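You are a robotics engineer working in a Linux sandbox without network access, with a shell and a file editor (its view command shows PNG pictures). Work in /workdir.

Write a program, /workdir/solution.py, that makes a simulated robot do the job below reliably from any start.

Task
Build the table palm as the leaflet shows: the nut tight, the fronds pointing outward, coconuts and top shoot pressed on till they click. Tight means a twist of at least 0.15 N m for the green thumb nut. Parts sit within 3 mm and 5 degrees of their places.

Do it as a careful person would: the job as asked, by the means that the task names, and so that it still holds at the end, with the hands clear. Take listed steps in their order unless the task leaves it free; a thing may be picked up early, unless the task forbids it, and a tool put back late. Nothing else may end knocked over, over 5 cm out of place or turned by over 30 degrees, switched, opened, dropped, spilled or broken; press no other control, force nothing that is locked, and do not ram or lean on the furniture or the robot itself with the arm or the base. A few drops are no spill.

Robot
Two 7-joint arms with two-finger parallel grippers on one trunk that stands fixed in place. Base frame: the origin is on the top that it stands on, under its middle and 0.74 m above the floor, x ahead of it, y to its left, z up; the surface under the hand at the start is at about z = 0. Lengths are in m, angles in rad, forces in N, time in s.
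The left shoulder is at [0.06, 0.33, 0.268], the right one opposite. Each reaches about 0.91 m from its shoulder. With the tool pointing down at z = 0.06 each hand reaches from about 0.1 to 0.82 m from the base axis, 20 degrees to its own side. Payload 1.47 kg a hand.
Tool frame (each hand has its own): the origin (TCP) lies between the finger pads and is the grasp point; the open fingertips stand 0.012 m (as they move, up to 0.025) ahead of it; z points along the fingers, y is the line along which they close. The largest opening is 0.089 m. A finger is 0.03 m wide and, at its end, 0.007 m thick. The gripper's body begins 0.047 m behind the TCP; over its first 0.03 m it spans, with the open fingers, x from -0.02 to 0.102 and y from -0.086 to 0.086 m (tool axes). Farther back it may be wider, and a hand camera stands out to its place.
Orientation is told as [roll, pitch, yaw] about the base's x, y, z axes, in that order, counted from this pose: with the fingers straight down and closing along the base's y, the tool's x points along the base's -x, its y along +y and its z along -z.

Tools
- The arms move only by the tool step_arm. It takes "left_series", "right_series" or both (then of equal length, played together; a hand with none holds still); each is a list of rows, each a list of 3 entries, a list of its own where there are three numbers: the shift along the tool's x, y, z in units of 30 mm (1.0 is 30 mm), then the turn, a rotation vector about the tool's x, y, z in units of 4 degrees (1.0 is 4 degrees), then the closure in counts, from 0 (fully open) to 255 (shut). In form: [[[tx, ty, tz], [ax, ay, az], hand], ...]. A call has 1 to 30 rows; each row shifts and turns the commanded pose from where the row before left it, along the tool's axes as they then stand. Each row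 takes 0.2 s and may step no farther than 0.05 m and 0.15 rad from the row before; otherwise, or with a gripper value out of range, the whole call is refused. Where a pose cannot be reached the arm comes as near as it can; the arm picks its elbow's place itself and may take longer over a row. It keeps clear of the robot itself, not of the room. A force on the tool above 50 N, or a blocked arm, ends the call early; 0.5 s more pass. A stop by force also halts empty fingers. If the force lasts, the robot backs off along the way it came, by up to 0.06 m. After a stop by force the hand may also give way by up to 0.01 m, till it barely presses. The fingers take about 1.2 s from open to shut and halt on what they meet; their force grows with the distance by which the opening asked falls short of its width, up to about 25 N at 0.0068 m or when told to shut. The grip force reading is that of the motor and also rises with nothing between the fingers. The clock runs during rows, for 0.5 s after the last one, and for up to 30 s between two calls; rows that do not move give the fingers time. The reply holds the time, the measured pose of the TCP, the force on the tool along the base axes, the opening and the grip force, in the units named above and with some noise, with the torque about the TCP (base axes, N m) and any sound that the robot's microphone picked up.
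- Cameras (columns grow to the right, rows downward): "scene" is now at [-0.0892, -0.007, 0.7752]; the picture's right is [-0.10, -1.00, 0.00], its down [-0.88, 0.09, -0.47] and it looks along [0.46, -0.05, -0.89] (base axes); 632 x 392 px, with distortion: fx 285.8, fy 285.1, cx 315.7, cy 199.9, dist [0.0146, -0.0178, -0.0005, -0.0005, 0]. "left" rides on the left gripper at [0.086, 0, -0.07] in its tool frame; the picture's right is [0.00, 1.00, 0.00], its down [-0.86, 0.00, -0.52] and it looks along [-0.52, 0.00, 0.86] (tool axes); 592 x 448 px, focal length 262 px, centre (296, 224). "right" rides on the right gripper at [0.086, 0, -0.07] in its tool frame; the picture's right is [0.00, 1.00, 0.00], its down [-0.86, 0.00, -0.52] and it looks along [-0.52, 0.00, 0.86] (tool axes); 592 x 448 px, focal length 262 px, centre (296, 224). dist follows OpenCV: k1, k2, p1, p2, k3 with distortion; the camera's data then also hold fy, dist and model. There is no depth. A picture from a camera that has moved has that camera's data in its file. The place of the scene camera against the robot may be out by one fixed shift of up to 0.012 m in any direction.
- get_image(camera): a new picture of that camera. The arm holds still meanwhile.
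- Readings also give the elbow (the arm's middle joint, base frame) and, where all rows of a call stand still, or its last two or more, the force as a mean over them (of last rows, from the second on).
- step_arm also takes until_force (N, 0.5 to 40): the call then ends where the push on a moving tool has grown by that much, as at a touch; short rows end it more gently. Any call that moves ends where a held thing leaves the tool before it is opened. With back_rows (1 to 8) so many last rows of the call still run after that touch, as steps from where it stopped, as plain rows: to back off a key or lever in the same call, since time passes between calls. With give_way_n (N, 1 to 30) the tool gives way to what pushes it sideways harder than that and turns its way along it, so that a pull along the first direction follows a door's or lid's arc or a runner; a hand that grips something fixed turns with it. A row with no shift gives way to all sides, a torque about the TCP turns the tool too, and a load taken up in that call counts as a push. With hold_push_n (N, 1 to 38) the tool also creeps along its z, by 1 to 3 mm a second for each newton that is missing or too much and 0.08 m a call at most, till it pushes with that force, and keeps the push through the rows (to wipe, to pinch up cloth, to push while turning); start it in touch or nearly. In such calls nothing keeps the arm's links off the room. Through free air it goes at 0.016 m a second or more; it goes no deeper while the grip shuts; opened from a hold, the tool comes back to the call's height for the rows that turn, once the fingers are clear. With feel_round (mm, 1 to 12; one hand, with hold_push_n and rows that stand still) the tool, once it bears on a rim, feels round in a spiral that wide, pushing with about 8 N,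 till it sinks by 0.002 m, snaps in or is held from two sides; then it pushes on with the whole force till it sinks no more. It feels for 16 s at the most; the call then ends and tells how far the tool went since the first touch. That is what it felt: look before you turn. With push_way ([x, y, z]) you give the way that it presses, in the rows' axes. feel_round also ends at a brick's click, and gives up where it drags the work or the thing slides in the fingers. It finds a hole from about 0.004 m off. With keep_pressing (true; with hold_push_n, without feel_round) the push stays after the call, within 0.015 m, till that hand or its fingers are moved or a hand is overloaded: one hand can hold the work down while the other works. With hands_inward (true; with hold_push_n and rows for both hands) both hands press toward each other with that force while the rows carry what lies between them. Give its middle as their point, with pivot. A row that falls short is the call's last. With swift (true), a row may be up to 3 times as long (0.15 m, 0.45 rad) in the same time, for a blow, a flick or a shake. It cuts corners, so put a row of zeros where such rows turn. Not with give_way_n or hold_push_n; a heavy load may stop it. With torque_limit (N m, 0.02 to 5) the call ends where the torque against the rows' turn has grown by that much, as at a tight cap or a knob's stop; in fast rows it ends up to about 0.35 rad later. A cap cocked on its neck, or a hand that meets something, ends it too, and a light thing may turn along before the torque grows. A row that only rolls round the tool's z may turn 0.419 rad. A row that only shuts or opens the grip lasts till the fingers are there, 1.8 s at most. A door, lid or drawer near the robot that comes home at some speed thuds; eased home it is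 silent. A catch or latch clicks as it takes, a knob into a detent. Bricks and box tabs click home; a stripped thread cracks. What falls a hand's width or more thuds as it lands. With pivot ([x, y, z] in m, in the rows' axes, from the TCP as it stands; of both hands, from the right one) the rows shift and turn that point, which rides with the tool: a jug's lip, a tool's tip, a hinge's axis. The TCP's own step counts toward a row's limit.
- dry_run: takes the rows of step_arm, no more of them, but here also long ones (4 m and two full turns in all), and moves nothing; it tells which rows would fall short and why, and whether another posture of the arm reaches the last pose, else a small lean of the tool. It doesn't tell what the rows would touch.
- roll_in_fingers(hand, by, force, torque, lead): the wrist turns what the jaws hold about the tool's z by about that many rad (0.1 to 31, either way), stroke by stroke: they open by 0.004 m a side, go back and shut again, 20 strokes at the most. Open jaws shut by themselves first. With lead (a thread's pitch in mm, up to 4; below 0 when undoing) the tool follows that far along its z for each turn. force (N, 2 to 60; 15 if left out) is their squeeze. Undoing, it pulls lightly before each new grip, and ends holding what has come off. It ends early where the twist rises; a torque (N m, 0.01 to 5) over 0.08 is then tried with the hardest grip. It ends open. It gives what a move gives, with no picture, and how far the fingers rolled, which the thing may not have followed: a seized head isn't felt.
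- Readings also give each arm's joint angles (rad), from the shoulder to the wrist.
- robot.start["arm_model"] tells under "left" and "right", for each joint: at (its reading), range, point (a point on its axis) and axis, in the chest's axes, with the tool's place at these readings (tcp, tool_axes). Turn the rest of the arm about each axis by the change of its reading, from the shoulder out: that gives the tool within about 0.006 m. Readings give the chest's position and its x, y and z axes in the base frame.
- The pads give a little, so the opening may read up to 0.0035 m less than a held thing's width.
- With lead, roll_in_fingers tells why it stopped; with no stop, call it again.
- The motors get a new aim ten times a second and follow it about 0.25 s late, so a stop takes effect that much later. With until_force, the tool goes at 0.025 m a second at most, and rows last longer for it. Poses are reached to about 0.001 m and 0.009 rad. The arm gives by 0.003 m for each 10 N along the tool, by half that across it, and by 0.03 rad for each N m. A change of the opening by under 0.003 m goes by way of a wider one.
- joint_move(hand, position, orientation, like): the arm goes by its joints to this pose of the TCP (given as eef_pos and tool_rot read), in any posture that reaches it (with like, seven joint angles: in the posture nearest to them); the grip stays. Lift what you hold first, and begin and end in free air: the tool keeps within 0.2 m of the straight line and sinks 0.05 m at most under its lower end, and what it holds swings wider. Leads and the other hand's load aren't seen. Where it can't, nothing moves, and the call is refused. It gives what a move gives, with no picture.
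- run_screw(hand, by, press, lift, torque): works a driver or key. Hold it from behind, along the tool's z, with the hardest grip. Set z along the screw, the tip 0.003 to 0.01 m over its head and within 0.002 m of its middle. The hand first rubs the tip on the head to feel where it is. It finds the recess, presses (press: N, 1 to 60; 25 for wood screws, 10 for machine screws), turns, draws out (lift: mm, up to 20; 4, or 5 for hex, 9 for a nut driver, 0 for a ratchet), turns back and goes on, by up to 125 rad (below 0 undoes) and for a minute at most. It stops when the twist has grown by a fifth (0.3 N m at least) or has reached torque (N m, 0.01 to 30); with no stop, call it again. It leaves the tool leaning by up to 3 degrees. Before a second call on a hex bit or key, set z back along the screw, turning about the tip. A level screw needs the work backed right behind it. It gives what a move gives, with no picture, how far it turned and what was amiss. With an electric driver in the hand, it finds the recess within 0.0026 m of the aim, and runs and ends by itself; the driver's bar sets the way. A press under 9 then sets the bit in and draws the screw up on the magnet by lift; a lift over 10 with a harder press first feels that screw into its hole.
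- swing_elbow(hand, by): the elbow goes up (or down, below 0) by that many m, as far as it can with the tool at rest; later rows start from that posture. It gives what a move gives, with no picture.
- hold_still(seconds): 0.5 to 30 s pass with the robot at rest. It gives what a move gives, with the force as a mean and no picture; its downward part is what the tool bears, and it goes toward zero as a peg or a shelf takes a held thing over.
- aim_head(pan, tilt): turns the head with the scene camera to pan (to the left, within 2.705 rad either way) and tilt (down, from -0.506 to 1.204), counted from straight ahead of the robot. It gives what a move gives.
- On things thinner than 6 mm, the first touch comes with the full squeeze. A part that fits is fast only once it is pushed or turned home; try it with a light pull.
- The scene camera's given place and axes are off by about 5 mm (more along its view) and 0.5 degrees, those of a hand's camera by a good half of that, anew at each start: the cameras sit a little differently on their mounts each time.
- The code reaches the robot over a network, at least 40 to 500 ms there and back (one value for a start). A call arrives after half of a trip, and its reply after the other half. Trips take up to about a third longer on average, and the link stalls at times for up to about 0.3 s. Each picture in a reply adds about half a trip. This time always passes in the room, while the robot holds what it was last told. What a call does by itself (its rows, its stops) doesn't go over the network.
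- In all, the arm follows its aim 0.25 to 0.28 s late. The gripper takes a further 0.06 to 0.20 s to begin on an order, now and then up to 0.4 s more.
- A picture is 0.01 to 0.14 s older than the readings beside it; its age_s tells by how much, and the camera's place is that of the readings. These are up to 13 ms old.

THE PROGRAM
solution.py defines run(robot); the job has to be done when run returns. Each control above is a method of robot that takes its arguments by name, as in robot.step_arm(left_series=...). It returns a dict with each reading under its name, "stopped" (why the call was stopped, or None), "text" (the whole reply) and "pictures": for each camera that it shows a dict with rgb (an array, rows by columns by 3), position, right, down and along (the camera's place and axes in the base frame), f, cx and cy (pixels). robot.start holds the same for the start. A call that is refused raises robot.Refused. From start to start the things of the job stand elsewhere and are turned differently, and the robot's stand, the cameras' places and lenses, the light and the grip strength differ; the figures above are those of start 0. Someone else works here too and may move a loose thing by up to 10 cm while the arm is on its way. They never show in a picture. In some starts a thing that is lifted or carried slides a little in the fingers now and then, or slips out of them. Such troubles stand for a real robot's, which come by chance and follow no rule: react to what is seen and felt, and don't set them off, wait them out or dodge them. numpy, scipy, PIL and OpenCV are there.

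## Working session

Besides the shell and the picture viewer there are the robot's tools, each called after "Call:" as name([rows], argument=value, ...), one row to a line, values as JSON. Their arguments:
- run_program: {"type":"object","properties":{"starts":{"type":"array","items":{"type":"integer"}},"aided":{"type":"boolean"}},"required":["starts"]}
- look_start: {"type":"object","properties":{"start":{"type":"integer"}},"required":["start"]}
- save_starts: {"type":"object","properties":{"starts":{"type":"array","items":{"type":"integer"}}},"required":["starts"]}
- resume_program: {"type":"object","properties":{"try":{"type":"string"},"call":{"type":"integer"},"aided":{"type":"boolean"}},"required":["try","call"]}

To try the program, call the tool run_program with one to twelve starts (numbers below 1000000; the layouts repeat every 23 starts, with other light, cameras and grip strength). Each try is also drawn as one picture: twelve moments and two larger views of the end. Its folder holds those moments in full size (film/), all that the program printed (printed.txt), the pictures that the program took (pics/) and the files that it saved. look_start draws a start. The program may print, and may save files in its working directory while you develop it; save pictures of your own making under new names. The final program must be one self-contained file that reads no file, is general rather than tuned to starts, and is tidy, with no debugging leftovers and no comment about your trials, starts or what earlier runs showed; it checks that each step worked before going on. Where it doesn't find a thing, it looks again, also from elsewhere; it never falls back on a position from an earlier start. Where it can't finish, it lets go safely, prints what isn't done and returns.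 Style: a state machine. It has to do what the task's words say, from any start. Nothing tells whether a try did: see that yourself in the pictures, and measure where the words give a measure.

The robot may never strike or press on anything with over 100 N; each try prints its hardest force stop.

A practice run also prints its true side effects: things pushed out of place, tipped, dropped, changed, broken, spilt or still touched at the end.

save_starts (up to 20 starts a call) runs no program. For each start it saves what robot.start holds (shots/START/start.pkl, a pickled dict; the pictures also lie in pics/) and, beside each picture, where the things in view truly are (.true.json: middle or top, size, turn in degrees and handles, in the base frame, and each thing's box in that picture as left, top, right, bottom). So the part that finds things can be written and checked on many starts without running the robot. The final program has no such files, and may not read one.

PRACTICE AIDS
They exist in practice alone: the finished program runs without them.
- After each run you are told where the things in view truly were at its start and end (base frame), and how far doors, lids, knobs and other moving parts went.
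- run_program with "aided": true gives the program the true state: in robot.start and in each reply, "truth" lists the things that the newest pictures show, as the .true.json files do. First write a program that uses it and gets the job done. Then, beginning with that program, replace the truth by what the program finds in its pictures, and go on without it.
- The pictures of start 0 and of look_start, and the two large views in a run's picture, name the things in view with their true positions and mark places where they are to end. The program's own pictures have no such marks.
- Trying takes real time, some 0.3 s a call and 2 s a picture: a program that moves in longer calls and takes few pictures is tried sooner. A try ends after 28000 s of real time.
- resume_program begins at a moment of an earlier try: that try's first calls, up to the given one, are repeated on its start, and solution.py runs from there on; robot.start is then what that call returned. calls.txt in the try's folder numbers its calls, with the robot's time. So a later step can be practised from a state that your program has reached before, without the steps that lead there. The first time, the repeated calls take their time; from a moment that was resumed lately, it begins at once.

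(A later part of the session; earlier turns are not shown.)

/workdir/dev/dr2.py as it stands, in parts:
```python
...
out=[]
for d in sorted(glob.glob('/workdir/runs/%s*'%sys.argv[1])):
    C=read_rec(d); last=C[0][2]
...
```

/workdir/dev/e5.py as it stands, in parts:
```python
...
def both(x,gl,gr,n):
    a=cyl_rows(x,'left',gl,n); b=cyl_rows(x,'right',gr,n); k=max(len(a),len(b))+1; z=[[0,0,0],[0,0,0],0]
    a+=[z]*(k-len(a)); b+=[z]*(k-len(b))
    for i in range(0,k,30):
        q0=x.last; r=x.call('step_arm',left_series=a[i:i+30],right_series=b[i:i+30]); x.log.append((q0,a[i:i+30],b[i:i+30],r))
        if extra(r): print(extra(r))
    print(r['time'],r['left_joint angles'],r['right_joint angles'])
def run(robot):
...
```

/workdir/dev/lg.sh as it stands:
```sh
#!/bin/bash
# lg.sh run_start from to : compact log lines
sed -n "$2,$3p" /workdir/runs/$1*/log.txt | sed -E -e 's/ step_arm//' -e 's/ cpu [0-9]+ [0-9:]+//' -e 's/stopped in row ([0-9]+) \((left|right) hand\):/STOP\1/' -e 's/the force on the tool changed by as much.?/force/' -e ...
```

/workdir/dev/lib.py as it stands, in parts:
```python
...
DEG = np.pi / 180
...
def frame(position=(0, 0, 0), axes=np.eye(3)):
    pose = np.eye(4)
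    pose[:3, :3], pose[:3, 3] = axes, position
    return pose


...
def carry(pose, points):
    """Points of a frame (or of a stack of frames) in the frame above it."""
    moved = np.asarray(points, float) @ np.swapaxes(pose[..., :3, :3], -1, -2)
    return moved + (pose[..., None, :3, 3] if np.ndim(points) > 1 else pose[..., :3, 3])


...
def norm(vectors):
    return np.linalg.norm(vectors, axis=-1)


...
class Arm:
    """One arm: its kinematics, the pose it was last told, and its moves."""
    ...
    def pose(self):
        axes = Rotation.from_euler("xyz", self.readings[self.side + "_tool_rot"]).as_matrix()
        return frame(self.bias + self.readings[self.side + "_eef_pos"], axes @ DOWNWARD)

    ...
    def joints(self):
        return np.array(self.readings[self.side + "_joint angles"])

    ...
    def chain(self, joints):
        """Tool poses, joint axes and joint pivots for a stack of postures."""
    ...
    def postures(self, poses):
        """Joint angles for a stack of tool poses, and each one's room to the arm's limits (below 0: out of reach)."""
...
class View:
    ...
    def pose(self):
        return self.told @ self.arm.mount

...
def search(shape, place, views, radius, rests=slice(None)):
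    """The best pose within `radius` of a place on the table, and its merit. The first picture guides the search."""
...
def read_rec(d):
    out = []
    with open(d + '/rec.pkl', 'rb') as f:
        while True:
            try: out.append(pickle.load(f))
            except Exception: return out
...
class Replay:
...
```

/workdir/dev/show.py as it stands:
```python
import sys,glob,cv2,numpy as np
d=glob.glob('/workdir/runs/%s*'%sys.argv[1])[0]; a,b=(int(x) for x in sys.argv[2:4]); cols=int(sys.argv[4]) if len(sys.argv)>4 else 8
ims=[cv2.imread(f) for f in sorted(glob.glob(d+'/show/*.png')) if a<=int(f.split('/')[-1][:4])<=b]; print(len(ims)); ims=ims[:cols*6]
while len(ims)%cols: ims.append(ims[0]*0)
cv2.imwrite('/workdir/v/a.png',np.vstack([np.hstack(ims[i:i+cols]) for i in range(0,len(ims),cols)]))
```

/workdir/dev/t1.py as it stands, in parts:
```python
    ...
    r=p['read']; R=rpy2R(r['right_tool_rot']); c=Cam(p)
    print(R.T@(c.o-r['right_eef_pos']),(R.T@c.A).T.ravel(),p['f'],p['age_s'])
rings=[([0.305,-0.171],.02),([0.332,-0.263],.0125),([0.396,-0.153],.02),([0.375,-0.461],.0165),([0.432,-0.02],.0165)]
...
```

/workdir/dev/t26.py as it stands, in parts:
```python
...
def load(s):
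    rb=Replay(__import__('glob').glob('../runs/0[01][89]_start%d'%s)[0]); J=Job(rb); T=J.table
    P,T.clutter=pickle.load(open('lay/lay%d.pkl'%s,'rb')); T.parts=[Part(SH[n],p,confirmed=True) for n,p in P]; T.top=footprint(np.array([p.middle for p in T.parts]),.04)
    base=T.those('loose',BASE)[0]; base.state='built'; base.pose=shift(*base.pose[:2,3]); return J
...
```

```bash
cd /workdir/dev; n=$(grep -n "hardest press" ../runs/020_start50/log.txt | head -1 | cut -d: -f1); echo $n; ./lg.sh 020_start50 $((n-8)) $((n+3)) 330; n=$(grep -n "stops so far" ../runs/020_start78/log.txt | head -1 | cut -d: -f1); echo $n; ./lg.sh 020_start78 $((n-8)) $((n+3)) 330; grep -n "SLIP\|left the tool" ../runs/020_*/log.txt | cut -c1-300
```

```text
1446
meet 0.21 [-1.1 -1. 1. -0.4 0.3 -0.1]
 #1315 2203.2 {uf: 5} l n10 [0.4335 0.0233 0.3131] F[-0.4 0.6 1.2] M[0.01 0.0 0.02] g0.0198/0 
 #1316 2204.5 {uf: 5} l n3 [0.4293 0.0192 0.3106] F[-0.3 0.3 0.4] M[-0.01 -0.02 0.02] g0.0205/0 
 #1317 2205.8 l n1 [0.4295 0.0191 0.3105] F[0.6 -1.1 0.0] M[-0.03 -0.04 0.03] g0.0060/20 
 #1318 2206.7 l n1 [0.4295 0.0191 0.3105] F[1.7 -1.0 0.8] M[0.04 0.01 0.04] g0.0060/19 
gap 6.0 of 5.8 [-1.3 -1. -0.2 1.9 -0. -2.1]
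 #1319 2207.9 r n1 [0.4039 -0.0264 0.3234] F[0.6 -0.3 1.3] M[0.04 0.02 0.02] g0.0199/0 
 #1320 2209.6 r n5 [0.3886 -0.0595 0.338] F[0.3 -0.3 0.0] M[-0.01 0.02 -0.05] g0.0199/0 
 #1321 2211.8 r n4 [0.3633 -0.0957 0.3557] F[0.0 0.9 -0.6] M[-0.02 -0.01 0.01] g0.0199/0 STOP4 the arm was blocked (forearm on somethi ['the right forearm leant on something up to 45 N' 'hardest press of base trunk or arm so far: 40 N' 'stops so far: 1']
 #1323 2218.3 r n28 [0.1968 -0.7053 0.3989] F[0.7 0.3 0.2] M[0.02 0.01 -0.01] g0.0199/0 ['hardest press of base trunk or arm so far: 40 N' 'stops so far: 1']
in hand 0.18/0.19/0.00 [-0.8 0.1 -0.2 -0.1 -0.6 0.1]
== proceed frond call 1324
1076
 #877 1698.7 l n1 [0.2081 -0.149 0.0408] F[0.3 0.3 0.3] M[-0.07 0.01 0.02] g0.0084/28 
 #878 1699.6 l n1 [0.2081 -0.149 0.0409] F[0.4 -0.5 0.3] M[-0.02 -0.02 0.01] g0.0084/28 
gap 8.4 of 9.2 [ 0.8 0.8 -0.2 3.5 1.3 4.8]
in hand 0.34/0.30/0.00 [ 0.4 -0. 0.4 0.1 -0.2 0.1]
 #880 1701.6 l n5 [0.2076 -0.1484 0.0818] F[-0.9 0.2 0.6] M[-0.01 0.01 0.01] g0.0084/29 
== proceed frond call 880
step mount:l 1.3 b0/0 open 23 at [350. -37. 152.] tool [-13. -0. 0.] out None
== bring frond call 880
 #882 1706.3 l n20 [0.348 -0.0366 0.2208] F[-1.8 0.5 2.1] M[0.01 0.09 -0.04] g0.0084/28 STOP20 the force on the tool passed its limit ['stops so far: 1 the hardest at 50 N']
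!! TROUBLE Setback('stopped on the way')
== recover frond call 882
 #883 1707.4 l n2 [0.3482 -0.0367 0.2208] F[0.5 -0.1 0.0] M[-0.01 -0.06 -0.04] g0.0084/28 ['stops so far: 1 the hardest at 50 N']
../runs/020_start50/log.txt:822:  #689 1177.9 step_arm  l n27 [0.4305, 0.0773, 0.2259] F[0.0, -1.0, 0.5] M[0.0, -0.02, 0.02] g0.0001/17 stopped in row 12 (left hand): the held thing left the tool; the comma ['heard: thud, thud']
../runs/020_start50/log.txt:1311:  #1166 1946.1 step_arm  l n8 [0.4924, 0.2815, 0.2349] F[0.1, 0.4, 0.9] M[-0.03, -0.04, 0.03] g0.0000/16 stopped in row 1 (left hand): the held thing left the tool; the comman 
../runs/020_start60/log.txt:158:  #152 273.2 step_arm  r n30 [0.2419, 0.0514, 0.189] F[1.1, -0.4, 0.2] M[-0.01, 0.04, -0.01] g0.0000/18 stopped in row 30 (right hand): the held thing left the tool; the comm 
../runs/020_start60/log.txt:299:  #268 446.6 step_arm  l n13 [0.3268, 0.0914, 0.1593] F[2.0, -1.0, 4.3] M[-0.02, -0.03, 0.01] g0.0004/18 stopped in row 7 (left hand): the held thing left the tool; the comman 
../runs/020_start60/log.txt:440:  #383 655.8 step_arm  r n5 [0.3977, -0.2035, 0.0774] F[-0.3, 0.8, 0.0] M[-0.02, 0.01, 0.01] g0.0002/18 stopped in row 5 (right hand): the held thing left the tool; the comma 
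../runs/020_start60/log.txt:1001:  #943 1480.7 step_arm  l n5 [0.4549, 0.3807, 0.1003] F[-0.4, 0.6, 0.3] M[0.0, 0.01, -0.01] g0.0002/18 stopped in row 5 (left hand): the held thing left the tool; the comman 
```

View /workdir/runs/020_start50/film.png

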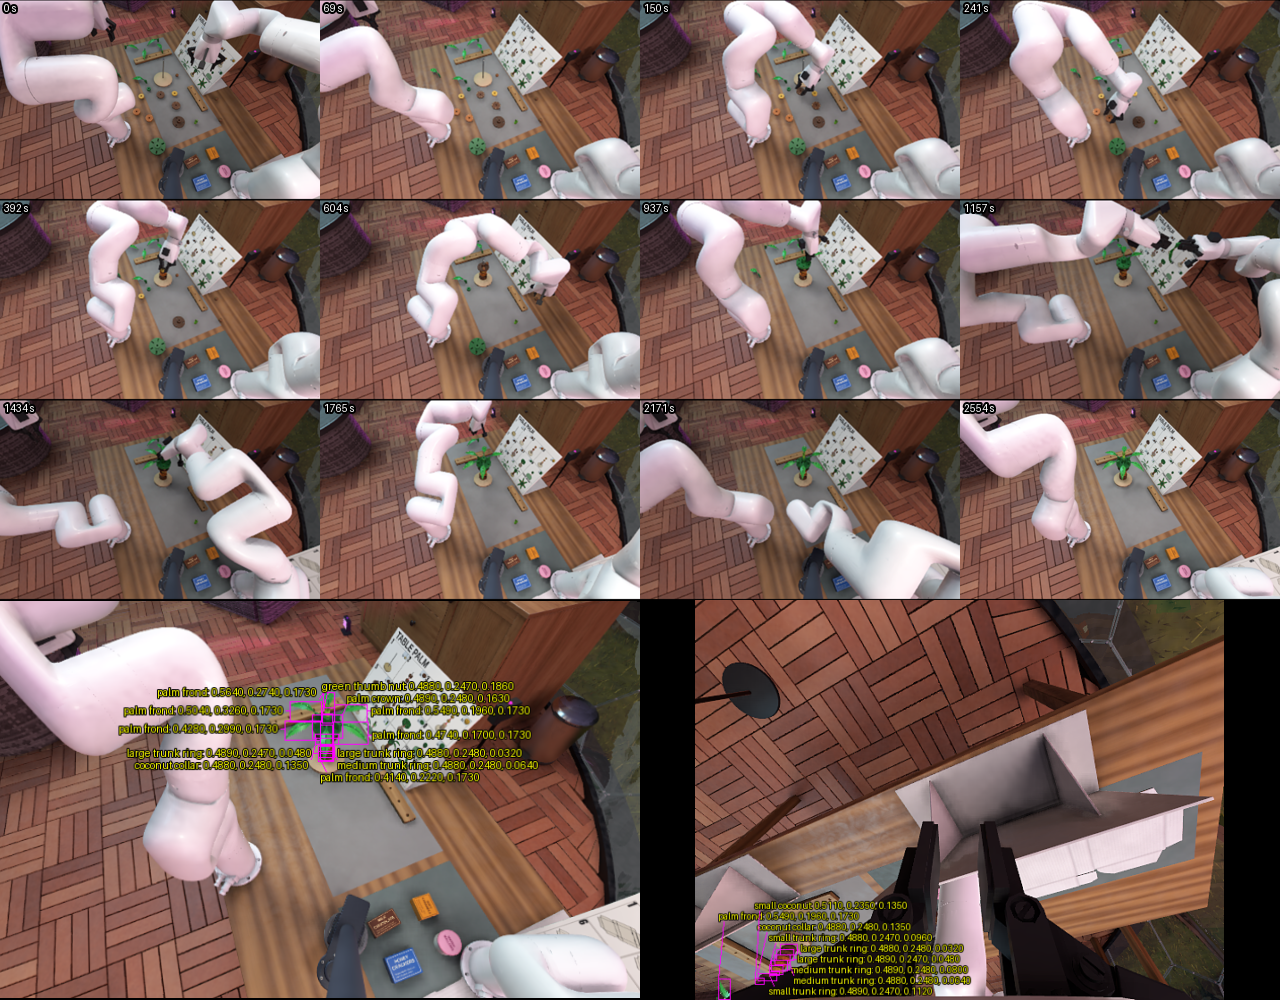

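```bash
cd /workdir/dev; export OMP_NUM_THREADS=1 OPENBLAS_NUM_THREADS=1; cat > q1.py <<'E'
from lib import *
import glob
H=[]
for d in sorted(glob.glob('/workdir/runs/%s*'%sys.argv[1])):
    C=read_rec(d); im=np.full((250,1600,3),255,np.uint8)
    for y in (-3,-2,-1,0,1,2,3): cv2.line(im,(0,int(125-y*40)),(1600,int(125-y*40)),(200,200,200) if y else (0,0,0),1)
    for h,cols in (('left',((0,0,255),(0,160,255))),('right',((255,0,0),(0,160,0)))):
        N=[n for n,c in enumerate(C) if h+'_joint angles' in c[2]]; Q=np.array([C[n][2][h+'_joint angles'] for n in N])
        for j,c in zip((2,4),cols): cv2.polylines(im,[np.int32(np.c_[np.array(N)*1600/len(C),125-Q[:,j]*40])],False,c,1)
    cv2.putText(im,d[14:]+' %d calls  q3: red L, blue R; q5: orange L, green R'%len(C),(5,15),0,.5,(0,0,0)); H.append(im)
    if d.endswith('50'):
        for n in (1305,1308,1312,1318,1321): 
            if 'right_elbow' in C[n][2]: print(n,C[n][2]['right_joint angles'],C[n][2]['right_elbow'],C[n][2]['right_eef_pos'])
cv2.imwrite('/workdir/v/a.png',np.vstack(H[:4]))
E
python3 q1.py 020
```

```text
1308 [1.311, -0.494, -0.965, 2.672, -1.236, -0.38, 0.545] [0.071, -0.4512, 0.5401] [0.4036, -0.0265, 0.3234]
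1318 [1.314, -0.496, -0.969, 2.672, -1.239, -0.38, 0.545] [0.0727, -0.4488, 0.5429] [0.4034, -0.0265, 0.3234]
1321 [1.314, -1.269, -0.932, 2.864, -1.04, 0.297, 0.145] [0.0328, -0.6008, 0.3832] [0.3633, -0.0957, 0.3557]
```

View /workdir/v/a.png

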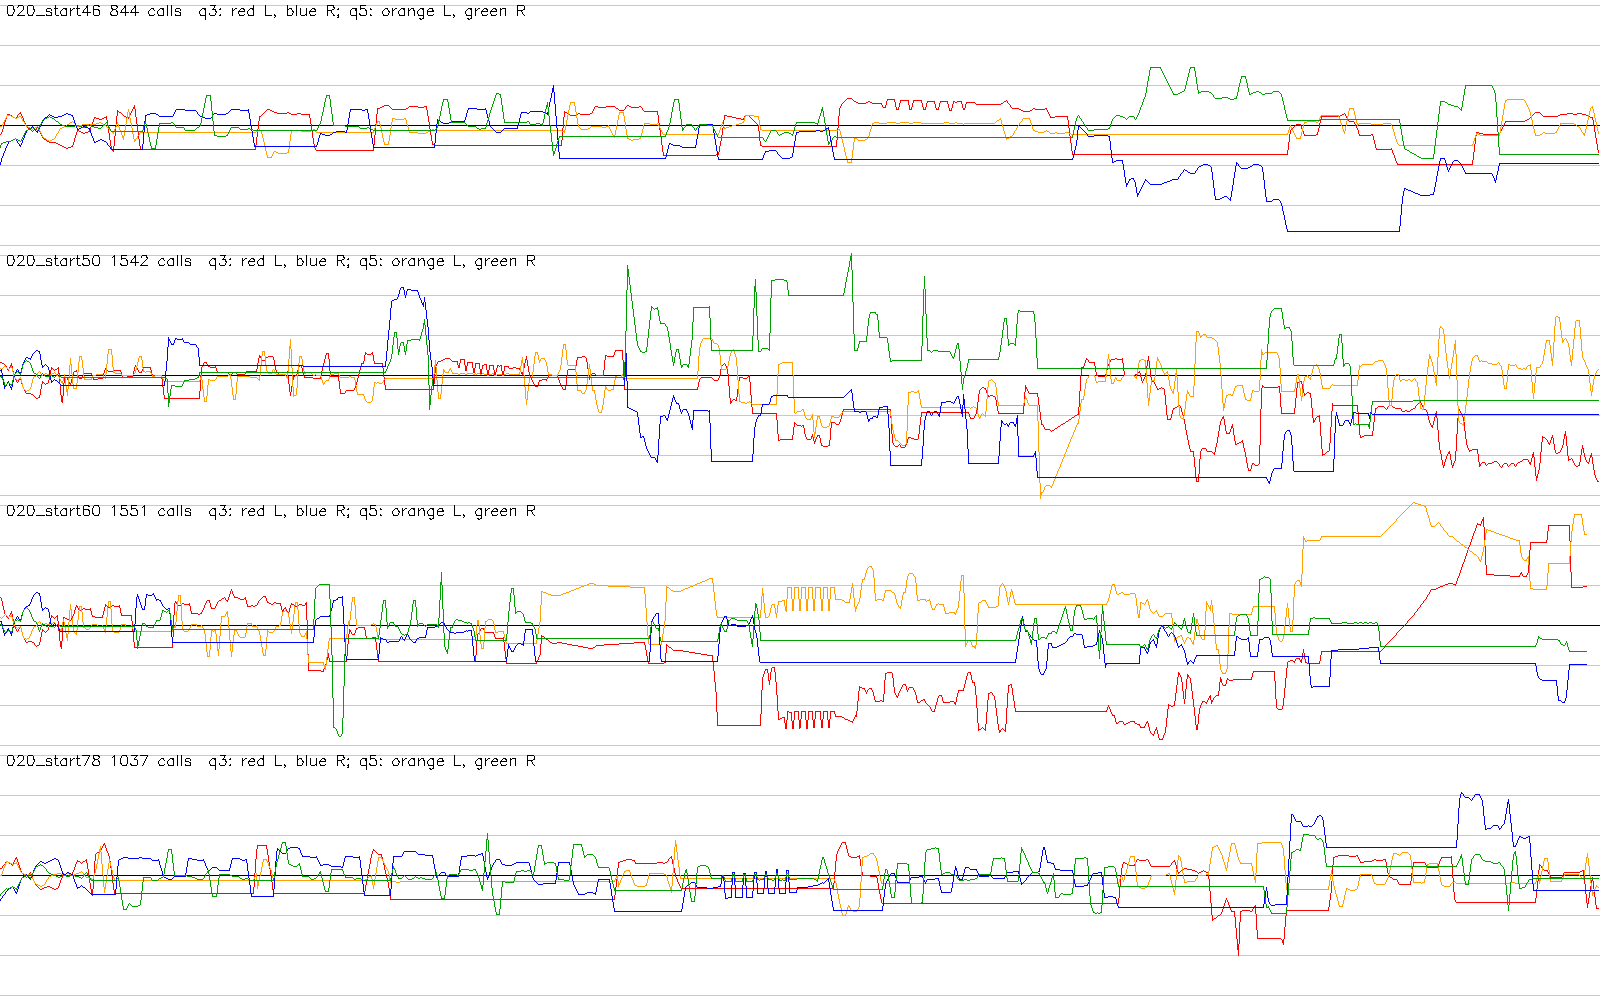

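```bash
cd /workdir/dev; export OMP_NUM_THREADS=1 OPENBLAS_NUM_THREADS=1; python3 sm.py 020_start60 'ring|collar|coco|crown|nut' | cut -c1-330;  python3 sm.py 020_start50 'ring|collar|coco|crown|nut' | cut -c1-250; python3 show.py 020_start50 572 600 8; ./lg.sh 020_start50 805 824 200
```

```text
## 020_start60
L58 c78 lar | take:l 1.4 a-37/6 g49.2 h.50/.54(-0.4 2.4 -0.2°) | mount:l 1.0 a-37/6 h.79/.81(0 0.1 -0°) s150.7 s5.6 s0.6 V0.76[-1. 0.9 0. -0.1 0.2 0.2]
L99 c106 lar | take:l 1.5 a-37/6 g49.9 h.48/.52(-0.2 3 -0.9°) | mount:l 0.8 a-37/6 h.82/.74(0 -0.3 0.1°) s135.1 s3.3 s0.4 V0.57[0.1 0.1 0. 0.1 0.2 0. ]
L142 c139 med | take:r 1.6 a-35/6 g41.0 h.61/.50(0.7 2.1 -0.1°) | mount:r 0.9 a-35/6 SLIP !!'stopped on the way') <seek>
L179 c174 med | take:l 1.4 a-35/6 g40.3 h.50/.44(-0.1 2.2 -0.1°) | mount:l 0.7 a-35/6 h.76/.78(0 0.2 -0.3°) s118.7 s6.2 s0.6 V0.65[-0.2 0.5 0.3 -0.2 0.2 -0.3]
L220 c202 med | take:l 1.3 a-31/6 <seek>
L242 c228 med | take:l 1.3 a-31/6 g40.3 h.69/.64(-0.2 3.3 -0.7°) | mount:l 0.7 a-31/6 h.78/.81(0 0.1 0°) s104.1 s6. s0.1 V0.68[0.5 -0.3 0.3 -0.1 0.2 0.6]
L283 c256 sma | take:l 1.3 a-31/6 g32.8 h.69/.62(-0.1 3 -0.6°) | mount:l 0.8 a-31/6 SLIP !!'stopped on the way') <seek>
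L318 c287 sma | take:l 4.3 b-180/0 g33.6 h.49/.40(0.6 2.6 2°) | hand over:r 3.4 a54/-9 h.60/.57(0.2 0.4 0.2°) meet 0.00 [0. 0. 0. 0. 0. 0.] g34.0 h.70/.42(1.6 0.1 -0.6°) | mount:r 0.8 a54/-9 h.89/.91(0.1 -0.6 -0.4°) s87. s4.4 s0.1 V0.67[-0.2 -0.3 -0.2 -0.3 -0.2 -6.7]
L386 c343 sma | take:l 1.3 a-31/6 g32.6 h.62/.46(-0.4 2.9 -0.9°) | mount:l 1.1 a-31/6 h.85/.85(-0 1.2 -0.2°) s71.4 s4.8 s0.6 V0.71[-0.8 -0.4 -0.1 0. 0.3 1.5]
L428 c373 col | take:r 0.0 a0/0 g21.1 h.78/.62(0.7 1.4 1°) SLIP !!'the part did not come up' <seek>
L459 c402 col | take:r 0.0 a0/0 g21.3 h.74/.65(0.7 1.1 1°) | mount:r 0.0 a0/0 h.75/.73(0 -0 -0.7°) s55.8 s5.1 s-0.3 V0.69[0.3 -0.5 -1.3 0.1 0.2 -0.4]
L503 c438 coc | take:r 0.4 a0/0 g20.5 h.53/.52(0.2 -0.2 -0.7°) | mount:r 0.8 a0/0 h.06/.05(-0 0 0°) ♪snap s-0.5 V0.27[-0.3 0.4 -0.7 -0.2 -0.1 0.2]
L543 c468 coc | take:l 0.5 a0/0 g20.0 h.55/.54(0 -1.6 -0.8°) | mount:l 0.5 a0/0 h.46/.44(-0 -0.1 -0.5°) s5.9 FR ♪snap V0.45[-0. 0.1 1.1 0.1 0.2 -0.3]
L582 c497 coc | take:r 0.5 a0/0 g19.8 h.45/.49(0.6 -0.9 -0.7°) | mount:r 0.7 a0/0 h.38/.40(-0.1 -0.6 -0.6°) ♪snap s-1.1 V0.47[1.1 0.5 -0.1 -0.2 0.1 -0.3]
L622 c537 cro | take:l 0.2 a0/0 !!'no way there')
L633 c573 cro | take:l 2.1 a0/-4 !!'no way there')
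L645 c624 cro | take:l 3.7 a0/4 !!'no way there')
L659 c637 cro | take:r 4.9 a-34/9 !!'no way there')
L673 c654 cro | take:l 6.3 a0/-9 !!'no way there')
L684 c690 cro | take:l 7.9 a0/9 !!'no way there')
L698 c703 cro | take:r 8.4 a-22/9 g26.5 h.57/.50(0.7 0.7 -0.2°) | mount:r 2.9 a-22/9 h.63/.60(0.5 -0.6 -0.4°) s27.1 s4.5 s-1.2 V0.80[-0.8 -0.7 -1.3 0.1 0.1 5.9]
L745 c743 nut | take:l 0.0 a0/0 g24.1 h.66/.62(0.4 -0 -3.7°) | mount:l 0.0 a0/0 h.70/.74(-0 0.2 0.1°) s7.2 V0.43[-0.5 0.2 -1.2 -0.5 0.8 -0.3] V0.69[0.3 0.9 0.6 0. -0.2 -1.1]
## 020_start50
L58 c78 lar | take:l 1.4 a-37/6 g49.9 h.68/.67(-0.3 2.5 0°) | mount:l 0.6 a-37/6 h.62/.64(0 -0 0.1°) s152.4 s6.7 s0.2 V0.75[-1.2 0.2 -0.3 0. -0.4 0.6]
L99 c106 lar | take:l 1.5 a-37/6 g48.1 h.62/.66(0 1.9 0.3°) | mount:l 0.7 a-37/6 h.68/.68(0 0.2 -0°) s134.1 s6.7 s2.4 s0.4 V0.56[-0.1 0.2 -0.2 0. -0.4 -1.7]
L142 c135 med | take:l 1.5 a-35/6 g42.3 h.50/.46(-0.1 0.7 0.3°) | mount:l 0.6 a-35/6 h.74/.72(-0.1 1.7 -0.2°) s118. s6.9 s0.3 V0.59[-0.5 0.2 0.1 -0. -0.6 0.5]
L185 c166 med | take:r 1.6 a-31/6 g40.5 h.60/.60(0.7 1.9 -0.3°) | mount:r 0.6 a-31/6 h1.02/.96(0 1.5 -0.2°) s113.4 FR s7.1 s0.2 V0.67[0.2 -0.4 -0.5 -0.1 -0. -1.9]
L229 c198 sma | take:l 1.2 a-31/6 g32.5 h.61/.59(-0.2 1 0.3°) | mount:l 0.8 a-31/6 h.87/.71(-0.1 2.4 -0.1°) s89.6 s5.7 s0.4 V0.63[-0.5 -0.5 0.1 0.1 -0.4 -1.3]
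L270 c226 sma | take:l 1.3 a-31/6 g33.6 h.33/.34(-0.3 2 -0.1°) | mount:l 0.8 a-31/6 h.86/.81(-0.1 1.9 -0.1°) s69.8 s6.2 s0.3 V0.50[-0.4 -0.5 -0.2 0. -0.3 -0.4]
L311 c254 col | take:l 0.1 a0/0 g21.1 h.72/.69(0.3 1 0.9°) | mount:l 0.0 a0/0 h.73/.72(0 0.1 0.3°) s55.4 s5.6 s0.2 V0.73[0.1 -0.9 -0.8 -0.9 0.6 1.1]
L355 c290 coc | take:l 0.5 a0/0 g20.2 h.51/.52(-0.5 -0.6 -0.2°) | mount:l 0.8 a0/0 h.38/.37(0 -0.3 1.7°) ♪snap s-0.4 V0.54[-0.9 -2. 1.4 0.2 0.3 -0.4]
L392 c316 coc | take:l 0.5 a0/0 g19.9 h.33/.31(-0.6 -0 0.2°) | mount:l 1.4 a0/0 h.58/.58(-0 -0.1 -1.4°) !!'the part did not go in') | mount:l 3.0 a0/0 h.41/.41(-0 -0.4 -1.2°) s5.5 FR ♪snap V0.20[0.1 0. 0.2 -0.1 -0.1 0.2]
L442 c349 coc | take:l 1.4 a-10/0 g20.1 h.40/.39(-0.4 -0.7 -0.6°) | mount:l 0.8 a-10/0 h.19/.17(-0.1 0.1 0.5°) s6.2 FR ♪snap V0.32[-1.1 0. -0.1 0.1 0.1 1.1]
L482 c381 cro | take:r 1.1 a10/0 g26.8 h.55/.54(-0 0.2 0.5°) | mount:r 0.2 a10/0 h.79/.79(-0 -0.1 0°) s25.2 s5.3 s-0.7 V0.62[0.2 -0.7 -0.8 -1.6 -1.3 0.9]
L530 c424 nut | take:l 0.4 a0/0 g24.9 h.71/.64(0.2 1.3 -2.5°) | mount:l 0.1 a0/0 h.57/.54(0.1 0.2 -0.5°) s7.5 V0.29[-0.3 -0.6 -2.2 -0.1 0.4 0.7] V0.66[-0.1 0.9 -0.2 0.3 -0.1 4.6]
6
 #672 1146.0 l n1 [0.1959 0.7061 0.3987] F[0.3 0.0 0.0] M[0.01 0.02 -0.01] g0.0199/0 
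 #674 1152.3 l n27 [0.3537 0.1216 0.4673] F[0.8 -0.3 -0.9] M[-0.01 -0.02 0.01] g0.0199/0 
 #676 1157.0 {uf: 5} l n11 [0.3856 0.0596 0.4283] F[0.8 0.4 0.2] M[0.02 -0.01 0.03] g0.0199/0 
meet 0.47 [ 1.1 -0.9 1.6 0.5 -0.2 0.4]
 #678 1160.0 {uf: 5} l n10 [0.401 0.0302 0.4104] F[-0.5 0.2 0.1] M[-0.05 -0.02 0.02] g0.0199/0 
 #679 1161.3 {uf: 5} l n3 [0.403 0.0273 0.409] F[0.0 -0.3 -0.3] M[0.02 0.01 -0.03] g0.0199/0 
 #680 1162.6 l n1 [0.4027 0.0274 0.4091] F[-1.4 0.5 1.0] M[0.01 0.05 -0.02] g0.0060/19 
 #681 1163.5 l n1 [0.4027 0.0274 0.4091] F[-0.9 0.4 1.1] M[-0.03 0.06 -0.04] g0.0060/20 
gap 6.0 of 5.8 [-0.1 0.3 0.1 3.1 -3.4 0.8]
 #682 1164.6 r n1 [0.4301 -0.0199 0.4035] F[1.0 0.3 0.0] M[-0.01 0.0 0.01] g0.0203/0 
 #683 1166.3 r n5 [0.4512 -0.0537 0.395] F[0.4 0.4 -0.4] M[0.05 -0.03 0.0] g0.0203/0 
 #684 1167.8 r n4 [0.4895 -0.1229 0.383] F[0.5 0.3 0.1] M[0.01 0.02 0.02] g0.0203/0 
 #686 1174.3 r n28 [0.1967 -0.707 0.4016] F[-0.4 -0.8 0.6] M[0.0 -0.03 0.01] g0.0203/0 
in hand 0.68/0.69/0.00 [-1.7 0.1 -0.4 -0.4 2.9 0. ]
== proceed frond call 687
step mount:l 1.4 a-32/10 open 20 at [465. 267. 152.] tool [-39. -32. -0.] out None
== bring frond call 687
 #689 1177.9 l n27 [0.4305 0.0773 0.2259] F[0.0 -1.0 0.5] M[0.0 -0.02 0.02] g0.0001/17 STOP12 the held thing left the tool; the comma ['heard: thud thud']
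!! TROUBLE Setback('stopped on the way')
== recover frond call 689
```

View /workdir/v/a.png

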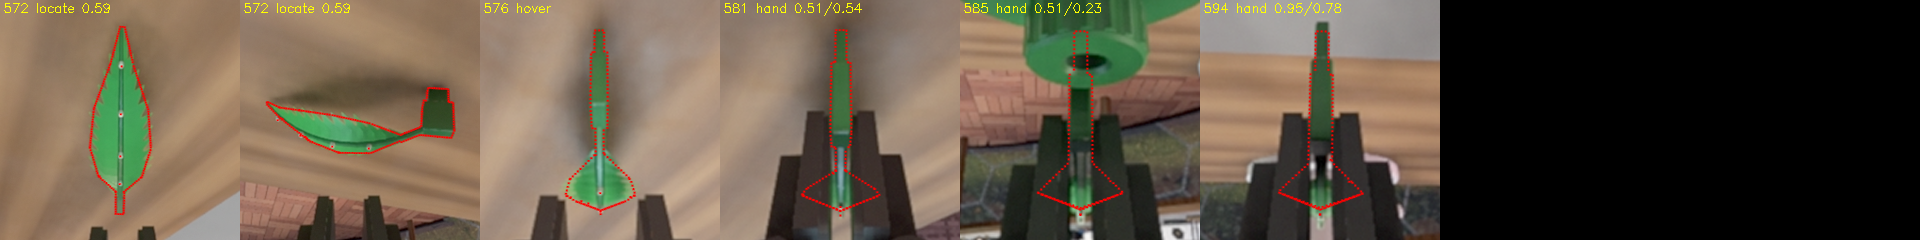

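```bash
cd /workdir/dev; export OMP_NUM_THREADS=1 OPENBLAS_NUM_THREADS=1; cat > dr4.py <<'E'
from lib import *
np.set_printoptions(precision=3,suppress=True,linewidth=220)
O=pickle.load(open('dry_020.pkl','rb')); A={}; good=[]; bad=[]
for run,n,h,rows,last,r in O:
    if run not in A:
        rb=Replay('/workdir/runs/'+run); A[run]={s:Arm(rb,s) for s in('left','right')}
    a=A[run][h]; o=A[run]['left' if h=='right' else 'right']; a.readings=o.readings=last; P=[a.pose]
    for s,w,_ in rows: P.append(P[-1]@frame(np.array(s)*.03,Rotation.from_rotvec(np.array(w)*4*DEG).as_matrix()))
    t=r.get(h+' hand would fall short'); k=int(re.search(r'\(row (\d+)',t).group(1)) if t else len(P)
    good+=[(h,p,a.gap) for p in P[1:k]]
    if t and ('other arm' in t or 'body' in t): bad.append((run,n,h,P[k],a.gap,'other' in t.split(';')[0],float(re.search(r'short by ([\d.]+)',t).group(1)),o.joints,o.pose[:3,3],P[k-1]))
pickle.dump((good,bad),open('selfc.pkl','wb')); print(len(good),len(bad))
seen=set()
for run,n,h,p,g,other,short,oq,op,pp in bad:
    key=(run,h,tuple(p[:3,3].round(2)))
    if key in seen: continue
    seen.add(key)
    c=np.array([.06,-.33 if h=='left' else .33]) if other else np.zeros(2)
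    pts=carry(p,[(0,0,0),(0,0,-.09),(.09,0,-.08),(0,0,-.2),(0,0,-.3)])
    print(run[-2:],n,h[0],'O' if other else 'B','%.3f'%short,p[:3,3],'d',norm(pts[:,:2]-c),'z',pts[[2,4],2],'oq',oq[:3].round(1))
E
python3 dr4.py | awk 'NR==1 || NR%2==0' | head -60
```

```text
15773 200
46 385 l B 0.012 [ 0.163 -0.299  0.087] d [0.34  0.333 0.321 0.327 0.323] z [0.139 0.375] oq [-0.1 -0.4 -0.9]
46 388 l O 0.038 [ 0.158 -0.251  0.174] d [0.125 0.142 0.221 0.163 0.182] z [0.233 0.467] oq [-0.1 -0.4 -0.9]
46 397 l O 0.011 [ 0.158 -0.222  0.151] d [0.145 0.156 0.108 0.169 0.182] z [0.244 0.447] oq [-0.1 -0.4 -0.9]
46 601 r O 0.027 [0.105 0.122 0.097] d [0.212 0.181 0.127 0.146 0.121] z [0.131 0.369] oq [-0.3 -0.3 -0.7]
46 614 r B 0.001 [0.104 0.127 0.097] d [0.164 0.202 0.279 0.248 0.29 ] z [0.132 0.369] oq [-0.3 -0.3 -0.7]
46 617 r O 0.006 [0.106 0.115 0.097] d [0.22  0.196 0.136 0.168 0.145] z [0.144 0.381] oq [-0.3 -0.3 -0.7]
46 623 r B 0.015 [0.074 0.144 0.089] d [0.162 0.198 0.238 0.244 0.286] z [0.133 0.358] oq [-0.3 -0.3 -0.7]
50 374 r O 0.002 [0.065 0.1   0.095] d [0.23  0.201 0.119 0.166 0.134] z [0.142 0.379] oq [-0.8 -0.3 -0.4]
50 609 r O 0.010 [0.182 0.074 0.1  ] d [0.284 0.27  0.22  0.254 0.24 ] z [0.159 0.393] oq [-0.8 -0.3 -0.4]
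50 611 r O 0.010 [0.21  0.161 0.1  ] d [0.226 0.203 0.151 0.178 0.158] z [0.147 0.384] oq [-0.8 -0.3 -0.4]
50 626 r B 0.017 [0.077 0.161 0.189] d [0.179 0.165 0.198 0.163 0.177] z [0.303 0.449] oq [-0.8 -0.3 -0.4]
50 646 r O 0.011 [0.245 0.185 0.104] d [0.235 0.208 0.143 0.176 0.15 ] z [0.148 0.385] oq [-0.8 -0.3 -0.4]
50 655 r O 0.002 [0.257 0.189 0.09 ] d [0.242 0.212 0.184 0.175 0.142] z [0.14 0.37] oq [-0.8 -0.3 -0.4]
50 715 l O 0.022 [ 0.29  -0.064  0.187] d [0.352 0.288 0.359 0.21  0.14 ] z [0.308 0.4  ] oq [ 0.3  0.7 -2.2]
60 136 r O 0.045 [0.184 0.199 0.067] d [0.181 0.178 0.159 0.175 0.173] z [0.142 0.366] oq [-0.5 -0.3 -0.6]
60 527 l O 0.004 [ 0.11  -0.174  0.074] d [0.164 0.158 0.106 0.152 0.147] z [0.147 0.373] oq [-0.  -0.5 -0.9]
60 529 l O 0.004 [ 0.111 -0.175  0.072] d [0.163 0.161 0.122 0.158 0.155] z [0.148 0.372] oq [-0.  -0.5 -0.9]
60 531 l O 0.028 [ 0.108 -0.162  0.142] d [0.175 0.186 0.099 0.2   0.212] z [0.232 0.439] oq [-0.  -0.5 -0.9]
60 534 l O 0.003 [ 0.102 -0.171  0.071] d [0.164 0.165 0.107 0.165 0.166] z [0.151 0.371] oq [-0.  -0.5 -0.9]
60 540 l O 0.013 [ 0.091 -0.173  0.082] d [0.161 0.16  0.111 0.16  0.16 ] z [0.162 0.382] oq [-0.  -0.5 -0.9]
60 546 l O 0.017 [ 0.122 -0.178  0.078] d [0.164 0.158 0.097 0.15  0.142] z [0.15  0.377] oq [-0.  -0.5 -0.9]
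60 549 l O 0.023 [ 0.129 -0.192  0.078] d [0.154 0.149 0.121 0.144 0.139] z [0.15  0.377] oq [-0.  -0.5 -0.9]
60 553 l O 0.034 [ 0.129 -0.207  0.078] d [0.141 0.139 0.145 0.136 0.135] z [0.15  0.377] oq [-0.  -0.5 -0.9]
60 562 l O 0.037 [ 0.115 -0.195  0.11 ] d [0.146 0.142 0.122 0.137 0.133] z [0.181 0.408] oq [-0.  -0.5 -0.9]
60 568 l O 0.021 [ 0.051 -0.156  0.323] d [0.175 0.199 0.135 0.232 0.262] z [0.429 0.605] oq [-0.  -0.5 -0.9]
60 575 l O 0.036 [ 0.089 -0.208  0.124] d [0.125 0.141 0.203 0.165 0.19 ] z [0.172 0.409] oq [-0.  -0.5 -0.9]
60 580 l O 0.004 [ 0.074 -0.21   0.087] d [0.121 0.141 0.215 0.167 0.192] z [0.139 0.375] oq [-0.  -0.5 -0.9]
60 585 l O 0.003 [ 0.076 -0.193  0.082] d [0.138 0.144 0.189 0.157 0.172] z [0.135 0.371] oq [-0.  -0.5 -0.9]
60 590 l O 0.037 [ 0.076 -0.214  0.124] d [0.117 0.141 0.216 0.172 0.201] z [0.172 0.409] oq [-0.  -0.5 -0.9]
60 594 l O 0.036 [ 0.09  -0.205  0.128] d [0.129 0.142 0.197 0.166 0.191] z [0.172 0.409] oq [-0.  -0.5 -0.9]
60 602 l O 0.003 [ 0.08  -0.15   0.152] d [0.181 0.185 0.219 0.192 0.202] z [0.208 0.443] oq [-0.  -0.5 -0.9]
60 604 l O 0.009 [ 0.075 -0.152  0.109] d [0.178 0.175 0.133 0.171 0.167] z [0.184 0.408] oq [-0.  -0.5 -0.9]
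60 607 l O 0.001 [ 0.095 -0.207  0.101] d [0.128 0.145 0.2   0.176 0.209] z [0.136 0.374] oq [-0.  -0.5 -0.9]
60 615 l O 0.021 [ 0.092 -0.15   0.188] d [0.183 0.18  0.133 0.176 0.173] z [0.263 0.487] oq [-0.  -0.5 -0.9]
60 620 l O 0.002 [ 0.097 -0.191  0.077] d [0.144 0.148 0.192 0.156 0.165] z [0.139 0.372] oq [-0.  -0.5 -0.9]
60 627 l O 0.004 [ 0.088 -0.142  0.109] d [0.19  0.19  0.202 0.19  0.19 ] z [0.189 0.409] oq [-0.  -0.5 -0.9]
60 648 l O 0.004 [ 0.116 -0.179  0.07 ] d [0.161 0.156 0.124 0.15  0.145] z [0.141 0.369] oq [ 0.1 -0.5 -0.9]
60 657 l O 0.005 [ 0.1   -0.168  0.081] d [0.167 0.167 0.225 0.167 0.168] z [0.161 0.381] oq [ 0.1 -0.5 -0.9]
60 685 l O 0.056 [ 0.052 -0.154  0.146] d [0.176 0.201 0.137 0.234 0.265] z [0.252 0.427] oq [ 0.1 -0.5 -0.9]
60 985 r O 0.057 [0.109 0.061 0.094] d [0.273 0.24  0.18  0.203 0.172] z [0.128 0.366] oq [ 0.5  0.6 -2.2]
60 997 r O 0.008 [0.097 0.102 0.094] d [0.231 0.206 0.143 0.177 0.153] z [0.14  0.378] oq [ 0.5  0.6 -2.2]
60 1026 r O 0.018 [0.11  0.064 0.136] d [0.271 0.238 0.178 0.201 0.171] z [0.171 0.408] oq [ 0.5  0.6 -2.2]
60 1028 r O 0.027 [0.11  0.064 0.125] d [0.271 0.238 0.178 0.201 0.171] z [0.159 0.396] oq [ 0.5  0.6 -2.2]
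60 1030 r O 0.005 [0.113 0.063 0.097] d [0.272 0.234 0.158 0.188 0.146] z [0.131 0.368] oq [ 0.5  0.6 -2.2]
60 1036 r O 0.006 [0.117 0.062 0.096] d [0.274 0.238 0.168 0.195 0.159] z [0.131 0.368] oq [ 0.5  0.6 -2.2]
60 1287 r O 0.022 [0.292 0.08  0.27 ] d [0.341 0.323 0.248 0.301 0.281] z [0.328 0.563] oq [ 1.9 -1.  -0.7]
60 1386 l O 0.008 [ 0.177 -0.121  0.218] d [0.239 0.208 0.293 0.17  0.136] z [0.325 0.498] oq [ 0.2 -0.6 -1. ]
60 1397 l O 0.003 [ 0.104 -0.11   0.178] d [0.225 0.211 0.268 0.198 0.189] z [0.279 0.468] oq [ 0.2 -0.6 -1. ]
60 1399 l O 0.008 [ 0.076 -0.14   0.245] d [0.191 0.173 0.211 0.166 0.175] z [0.359 0.504] oq [ 0.2 -0.6 -1. ]
60 1402 l O 0.007 [ 0.166 -0.124  0.218] d [0.231 0.202 0.269 0.172 0.152] z [0.329 0.49 ] oq [ 0.2 -0.6 -1. ]
78 169 l O 0.003 [ 0.084 -0.122  0.062] d [0.21  0.197 0.135 0.182 0.168] z [0.125 0.358] oq [-0.6 -0.3 -0.5]
78 237 l O 0.014 [ 0.159 -0.161  0.069] d [0.196 0.173 0.147 0.154 0.147] z [0.103 0.341] oq [-0.6 -0.3 -0.5]
78 249 l O 0.020 [ 0.162 -0.145  0.07 ] d [0.211 0.188 0.135 0.163 0.143] z [0.117 0.354] oq [-0.6 -0.3 -0.5]
78 664 r O 0.027 [0.087 0.066 0.12 ] d [0.265 0.231 0.167 0.192 0.159] z [0.154 0.392] oq [-0.3 -0.3 -0.7]
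78 672 r O 0.024 [0.112 0.107 0.101] d [0.229 0.203 0.144 0.174 0.151] z [0.146 0.383] oq [-0.3 -0.3 -0.7]
78 731 l O 0.024 [ 0.208 -0.185  0.091] d [0.207 0.176 0.126 0.143 0.121] z [0.126 0.363] oq [-0.2 -0.4 -0.8]
78 871 l O 0.003 [ 0.21  -0.17   0.094] d [0.219 0.19  0.108 0.154 0.122] z [0.14  0.377] oq [-2.1 -0.3  0.7]
```

```bash
cd /workdir/dev; export OMP_NUM_THREADS=1 OPENBLAS_NUM_THREADS=1; cat > dr5.py <<'E'
from lib import *
np.set_printoptions(precision=3,suppress=True,linewidth=220)
good,bad=pickle.load(open('selfc.pkl','rb')); rb=Replay('/workdir/runs/020_start46'); A={s:Arm(rb,s) for s in('left','right')}
def feat(h,P):
    a=A[h]; c=a.shoulder[:2]*(1,-1); pts=carry(P,[(0,0,0),(.09,0,-.08),(0,0,-.18),(0,0,-.3)]); J,room=a.postures(P); _,_,pv=a.chain(J)
    s=np.linspace(0,1,12)[:,None,None]; seg=np.concatenate([pv[:,3]+s*(pv[:,5]-pv[:,3]),pv[:,5]+s*(pts[:,2]-pv[:,5])])
    return np.c_[norm(pts[...,:2]-c),norm(seg[...,:2]).min(0),norm(pts[:,1,:2]),P[:,2,3]],J,room
G=[feat(h,np.array([p for g,p,_ in good if g==h])) for h in A]; J=np.vstack([g[1] for g in G]); room=np.concatenate([g[2] for g in G]); G=np.vstack([g[0] for g in G])
print('good quantiles'); print(np.quantile(G,[0,.0005,.002,.005,.01,.02],axis=0))
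print('joints',np.quantile(J[room>0],[0,.001,.01,.99,.999,1],axis=0))
B=np.vstack([feat(b[2],b[3][None])[0] for b in bad]); O=np.array([b[5] for b in bad]); print('body'); print(np.unique(B[~O].round(3),axis=0)[::2])
for K in [(.12,.135,.165,.18),(.12,.13,.16,.17),(.11,.12,.15,.16)]:
    cb=(K-B[O,:4]).max(1); cg=(K-G[:,:4]).max(1)
    print(K,[(t,int((cb>t).mean()*100),int((cg>t).sum())) for t in(-.03,-.015,0,.01,.02,.03)])
E
python3 dr5.py
```

```text
good quantiles
[[0.108 0.089 0.123 0.077 0.013 0.069 0.044]
 [0.122 0.102 0.127 0.101 0.023 0.073 0.05 ]
 [0.123 0.113 0.133 0.123 0.054 0.092 0.054]
 [0.126 0.124 0.159 0.157 0.068 0.105 0.059]
 [0.142 0.147 0.175 0.176 0.073 0.119 0.063]
 [0.172 0.159 0.191 0.191 0.078 0.144 0.068]]
joints [[-1.245 -1.285  0.     0.496 -2.496 -1.426 -2.852]
 [-1.226 -1.097  0.     0.676 -1.284 -1.012 -2.669]
 [-1.144 -0.867  0.     0.978 -0.717  0.098 -2.339]
 [ 1.535  0.911  0.     2.945  1.12   1.941  2.296]
 [ 1.842  1.105  0.     3.064  1.933  2.257  2.639]
 [ 2.167  1.285  0.     3.141  2.395  2.41   2.853]]
body
[[0.107 0.208 0.152 0.183 0.131 0.321 0.087]
 [0.162 0.168 0.182 0.222 0.029 0.236 0.205]
 [0.187 0.222 0.16  0.162 0.115 0.238 0.089]
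 [0.209 0.168 0.174 0.167 0.125 0.282 0.097]
 [0.754 0.76  0.67  0.623 0.323 0.525 0.195]]
(0.12, 0.135, 0.165, 0.18) [(-0.03, 96, 1010), (-0.015, 94, 606), (0, 81, 292), (0.01, 45, 184), (0.02, 37, 114), (0.03, 27, 70)]
(0.12, 0.13, 0.16, 0.17) [(-0.03, 96, 825), (-0.015, 90, 472), (0, 50, 210), (0.01, 37, 136), (0.02, 28, 77), (0.03, 18, 53)]
(0.11, 0.12, 0.15, 0.16) [(-0.03, 91, 557), (-0.015, 82, 326), (0, 37, 136), (0.01, 28, 77), (0.02, 18, 53), (0.03, 4, 44)]
```

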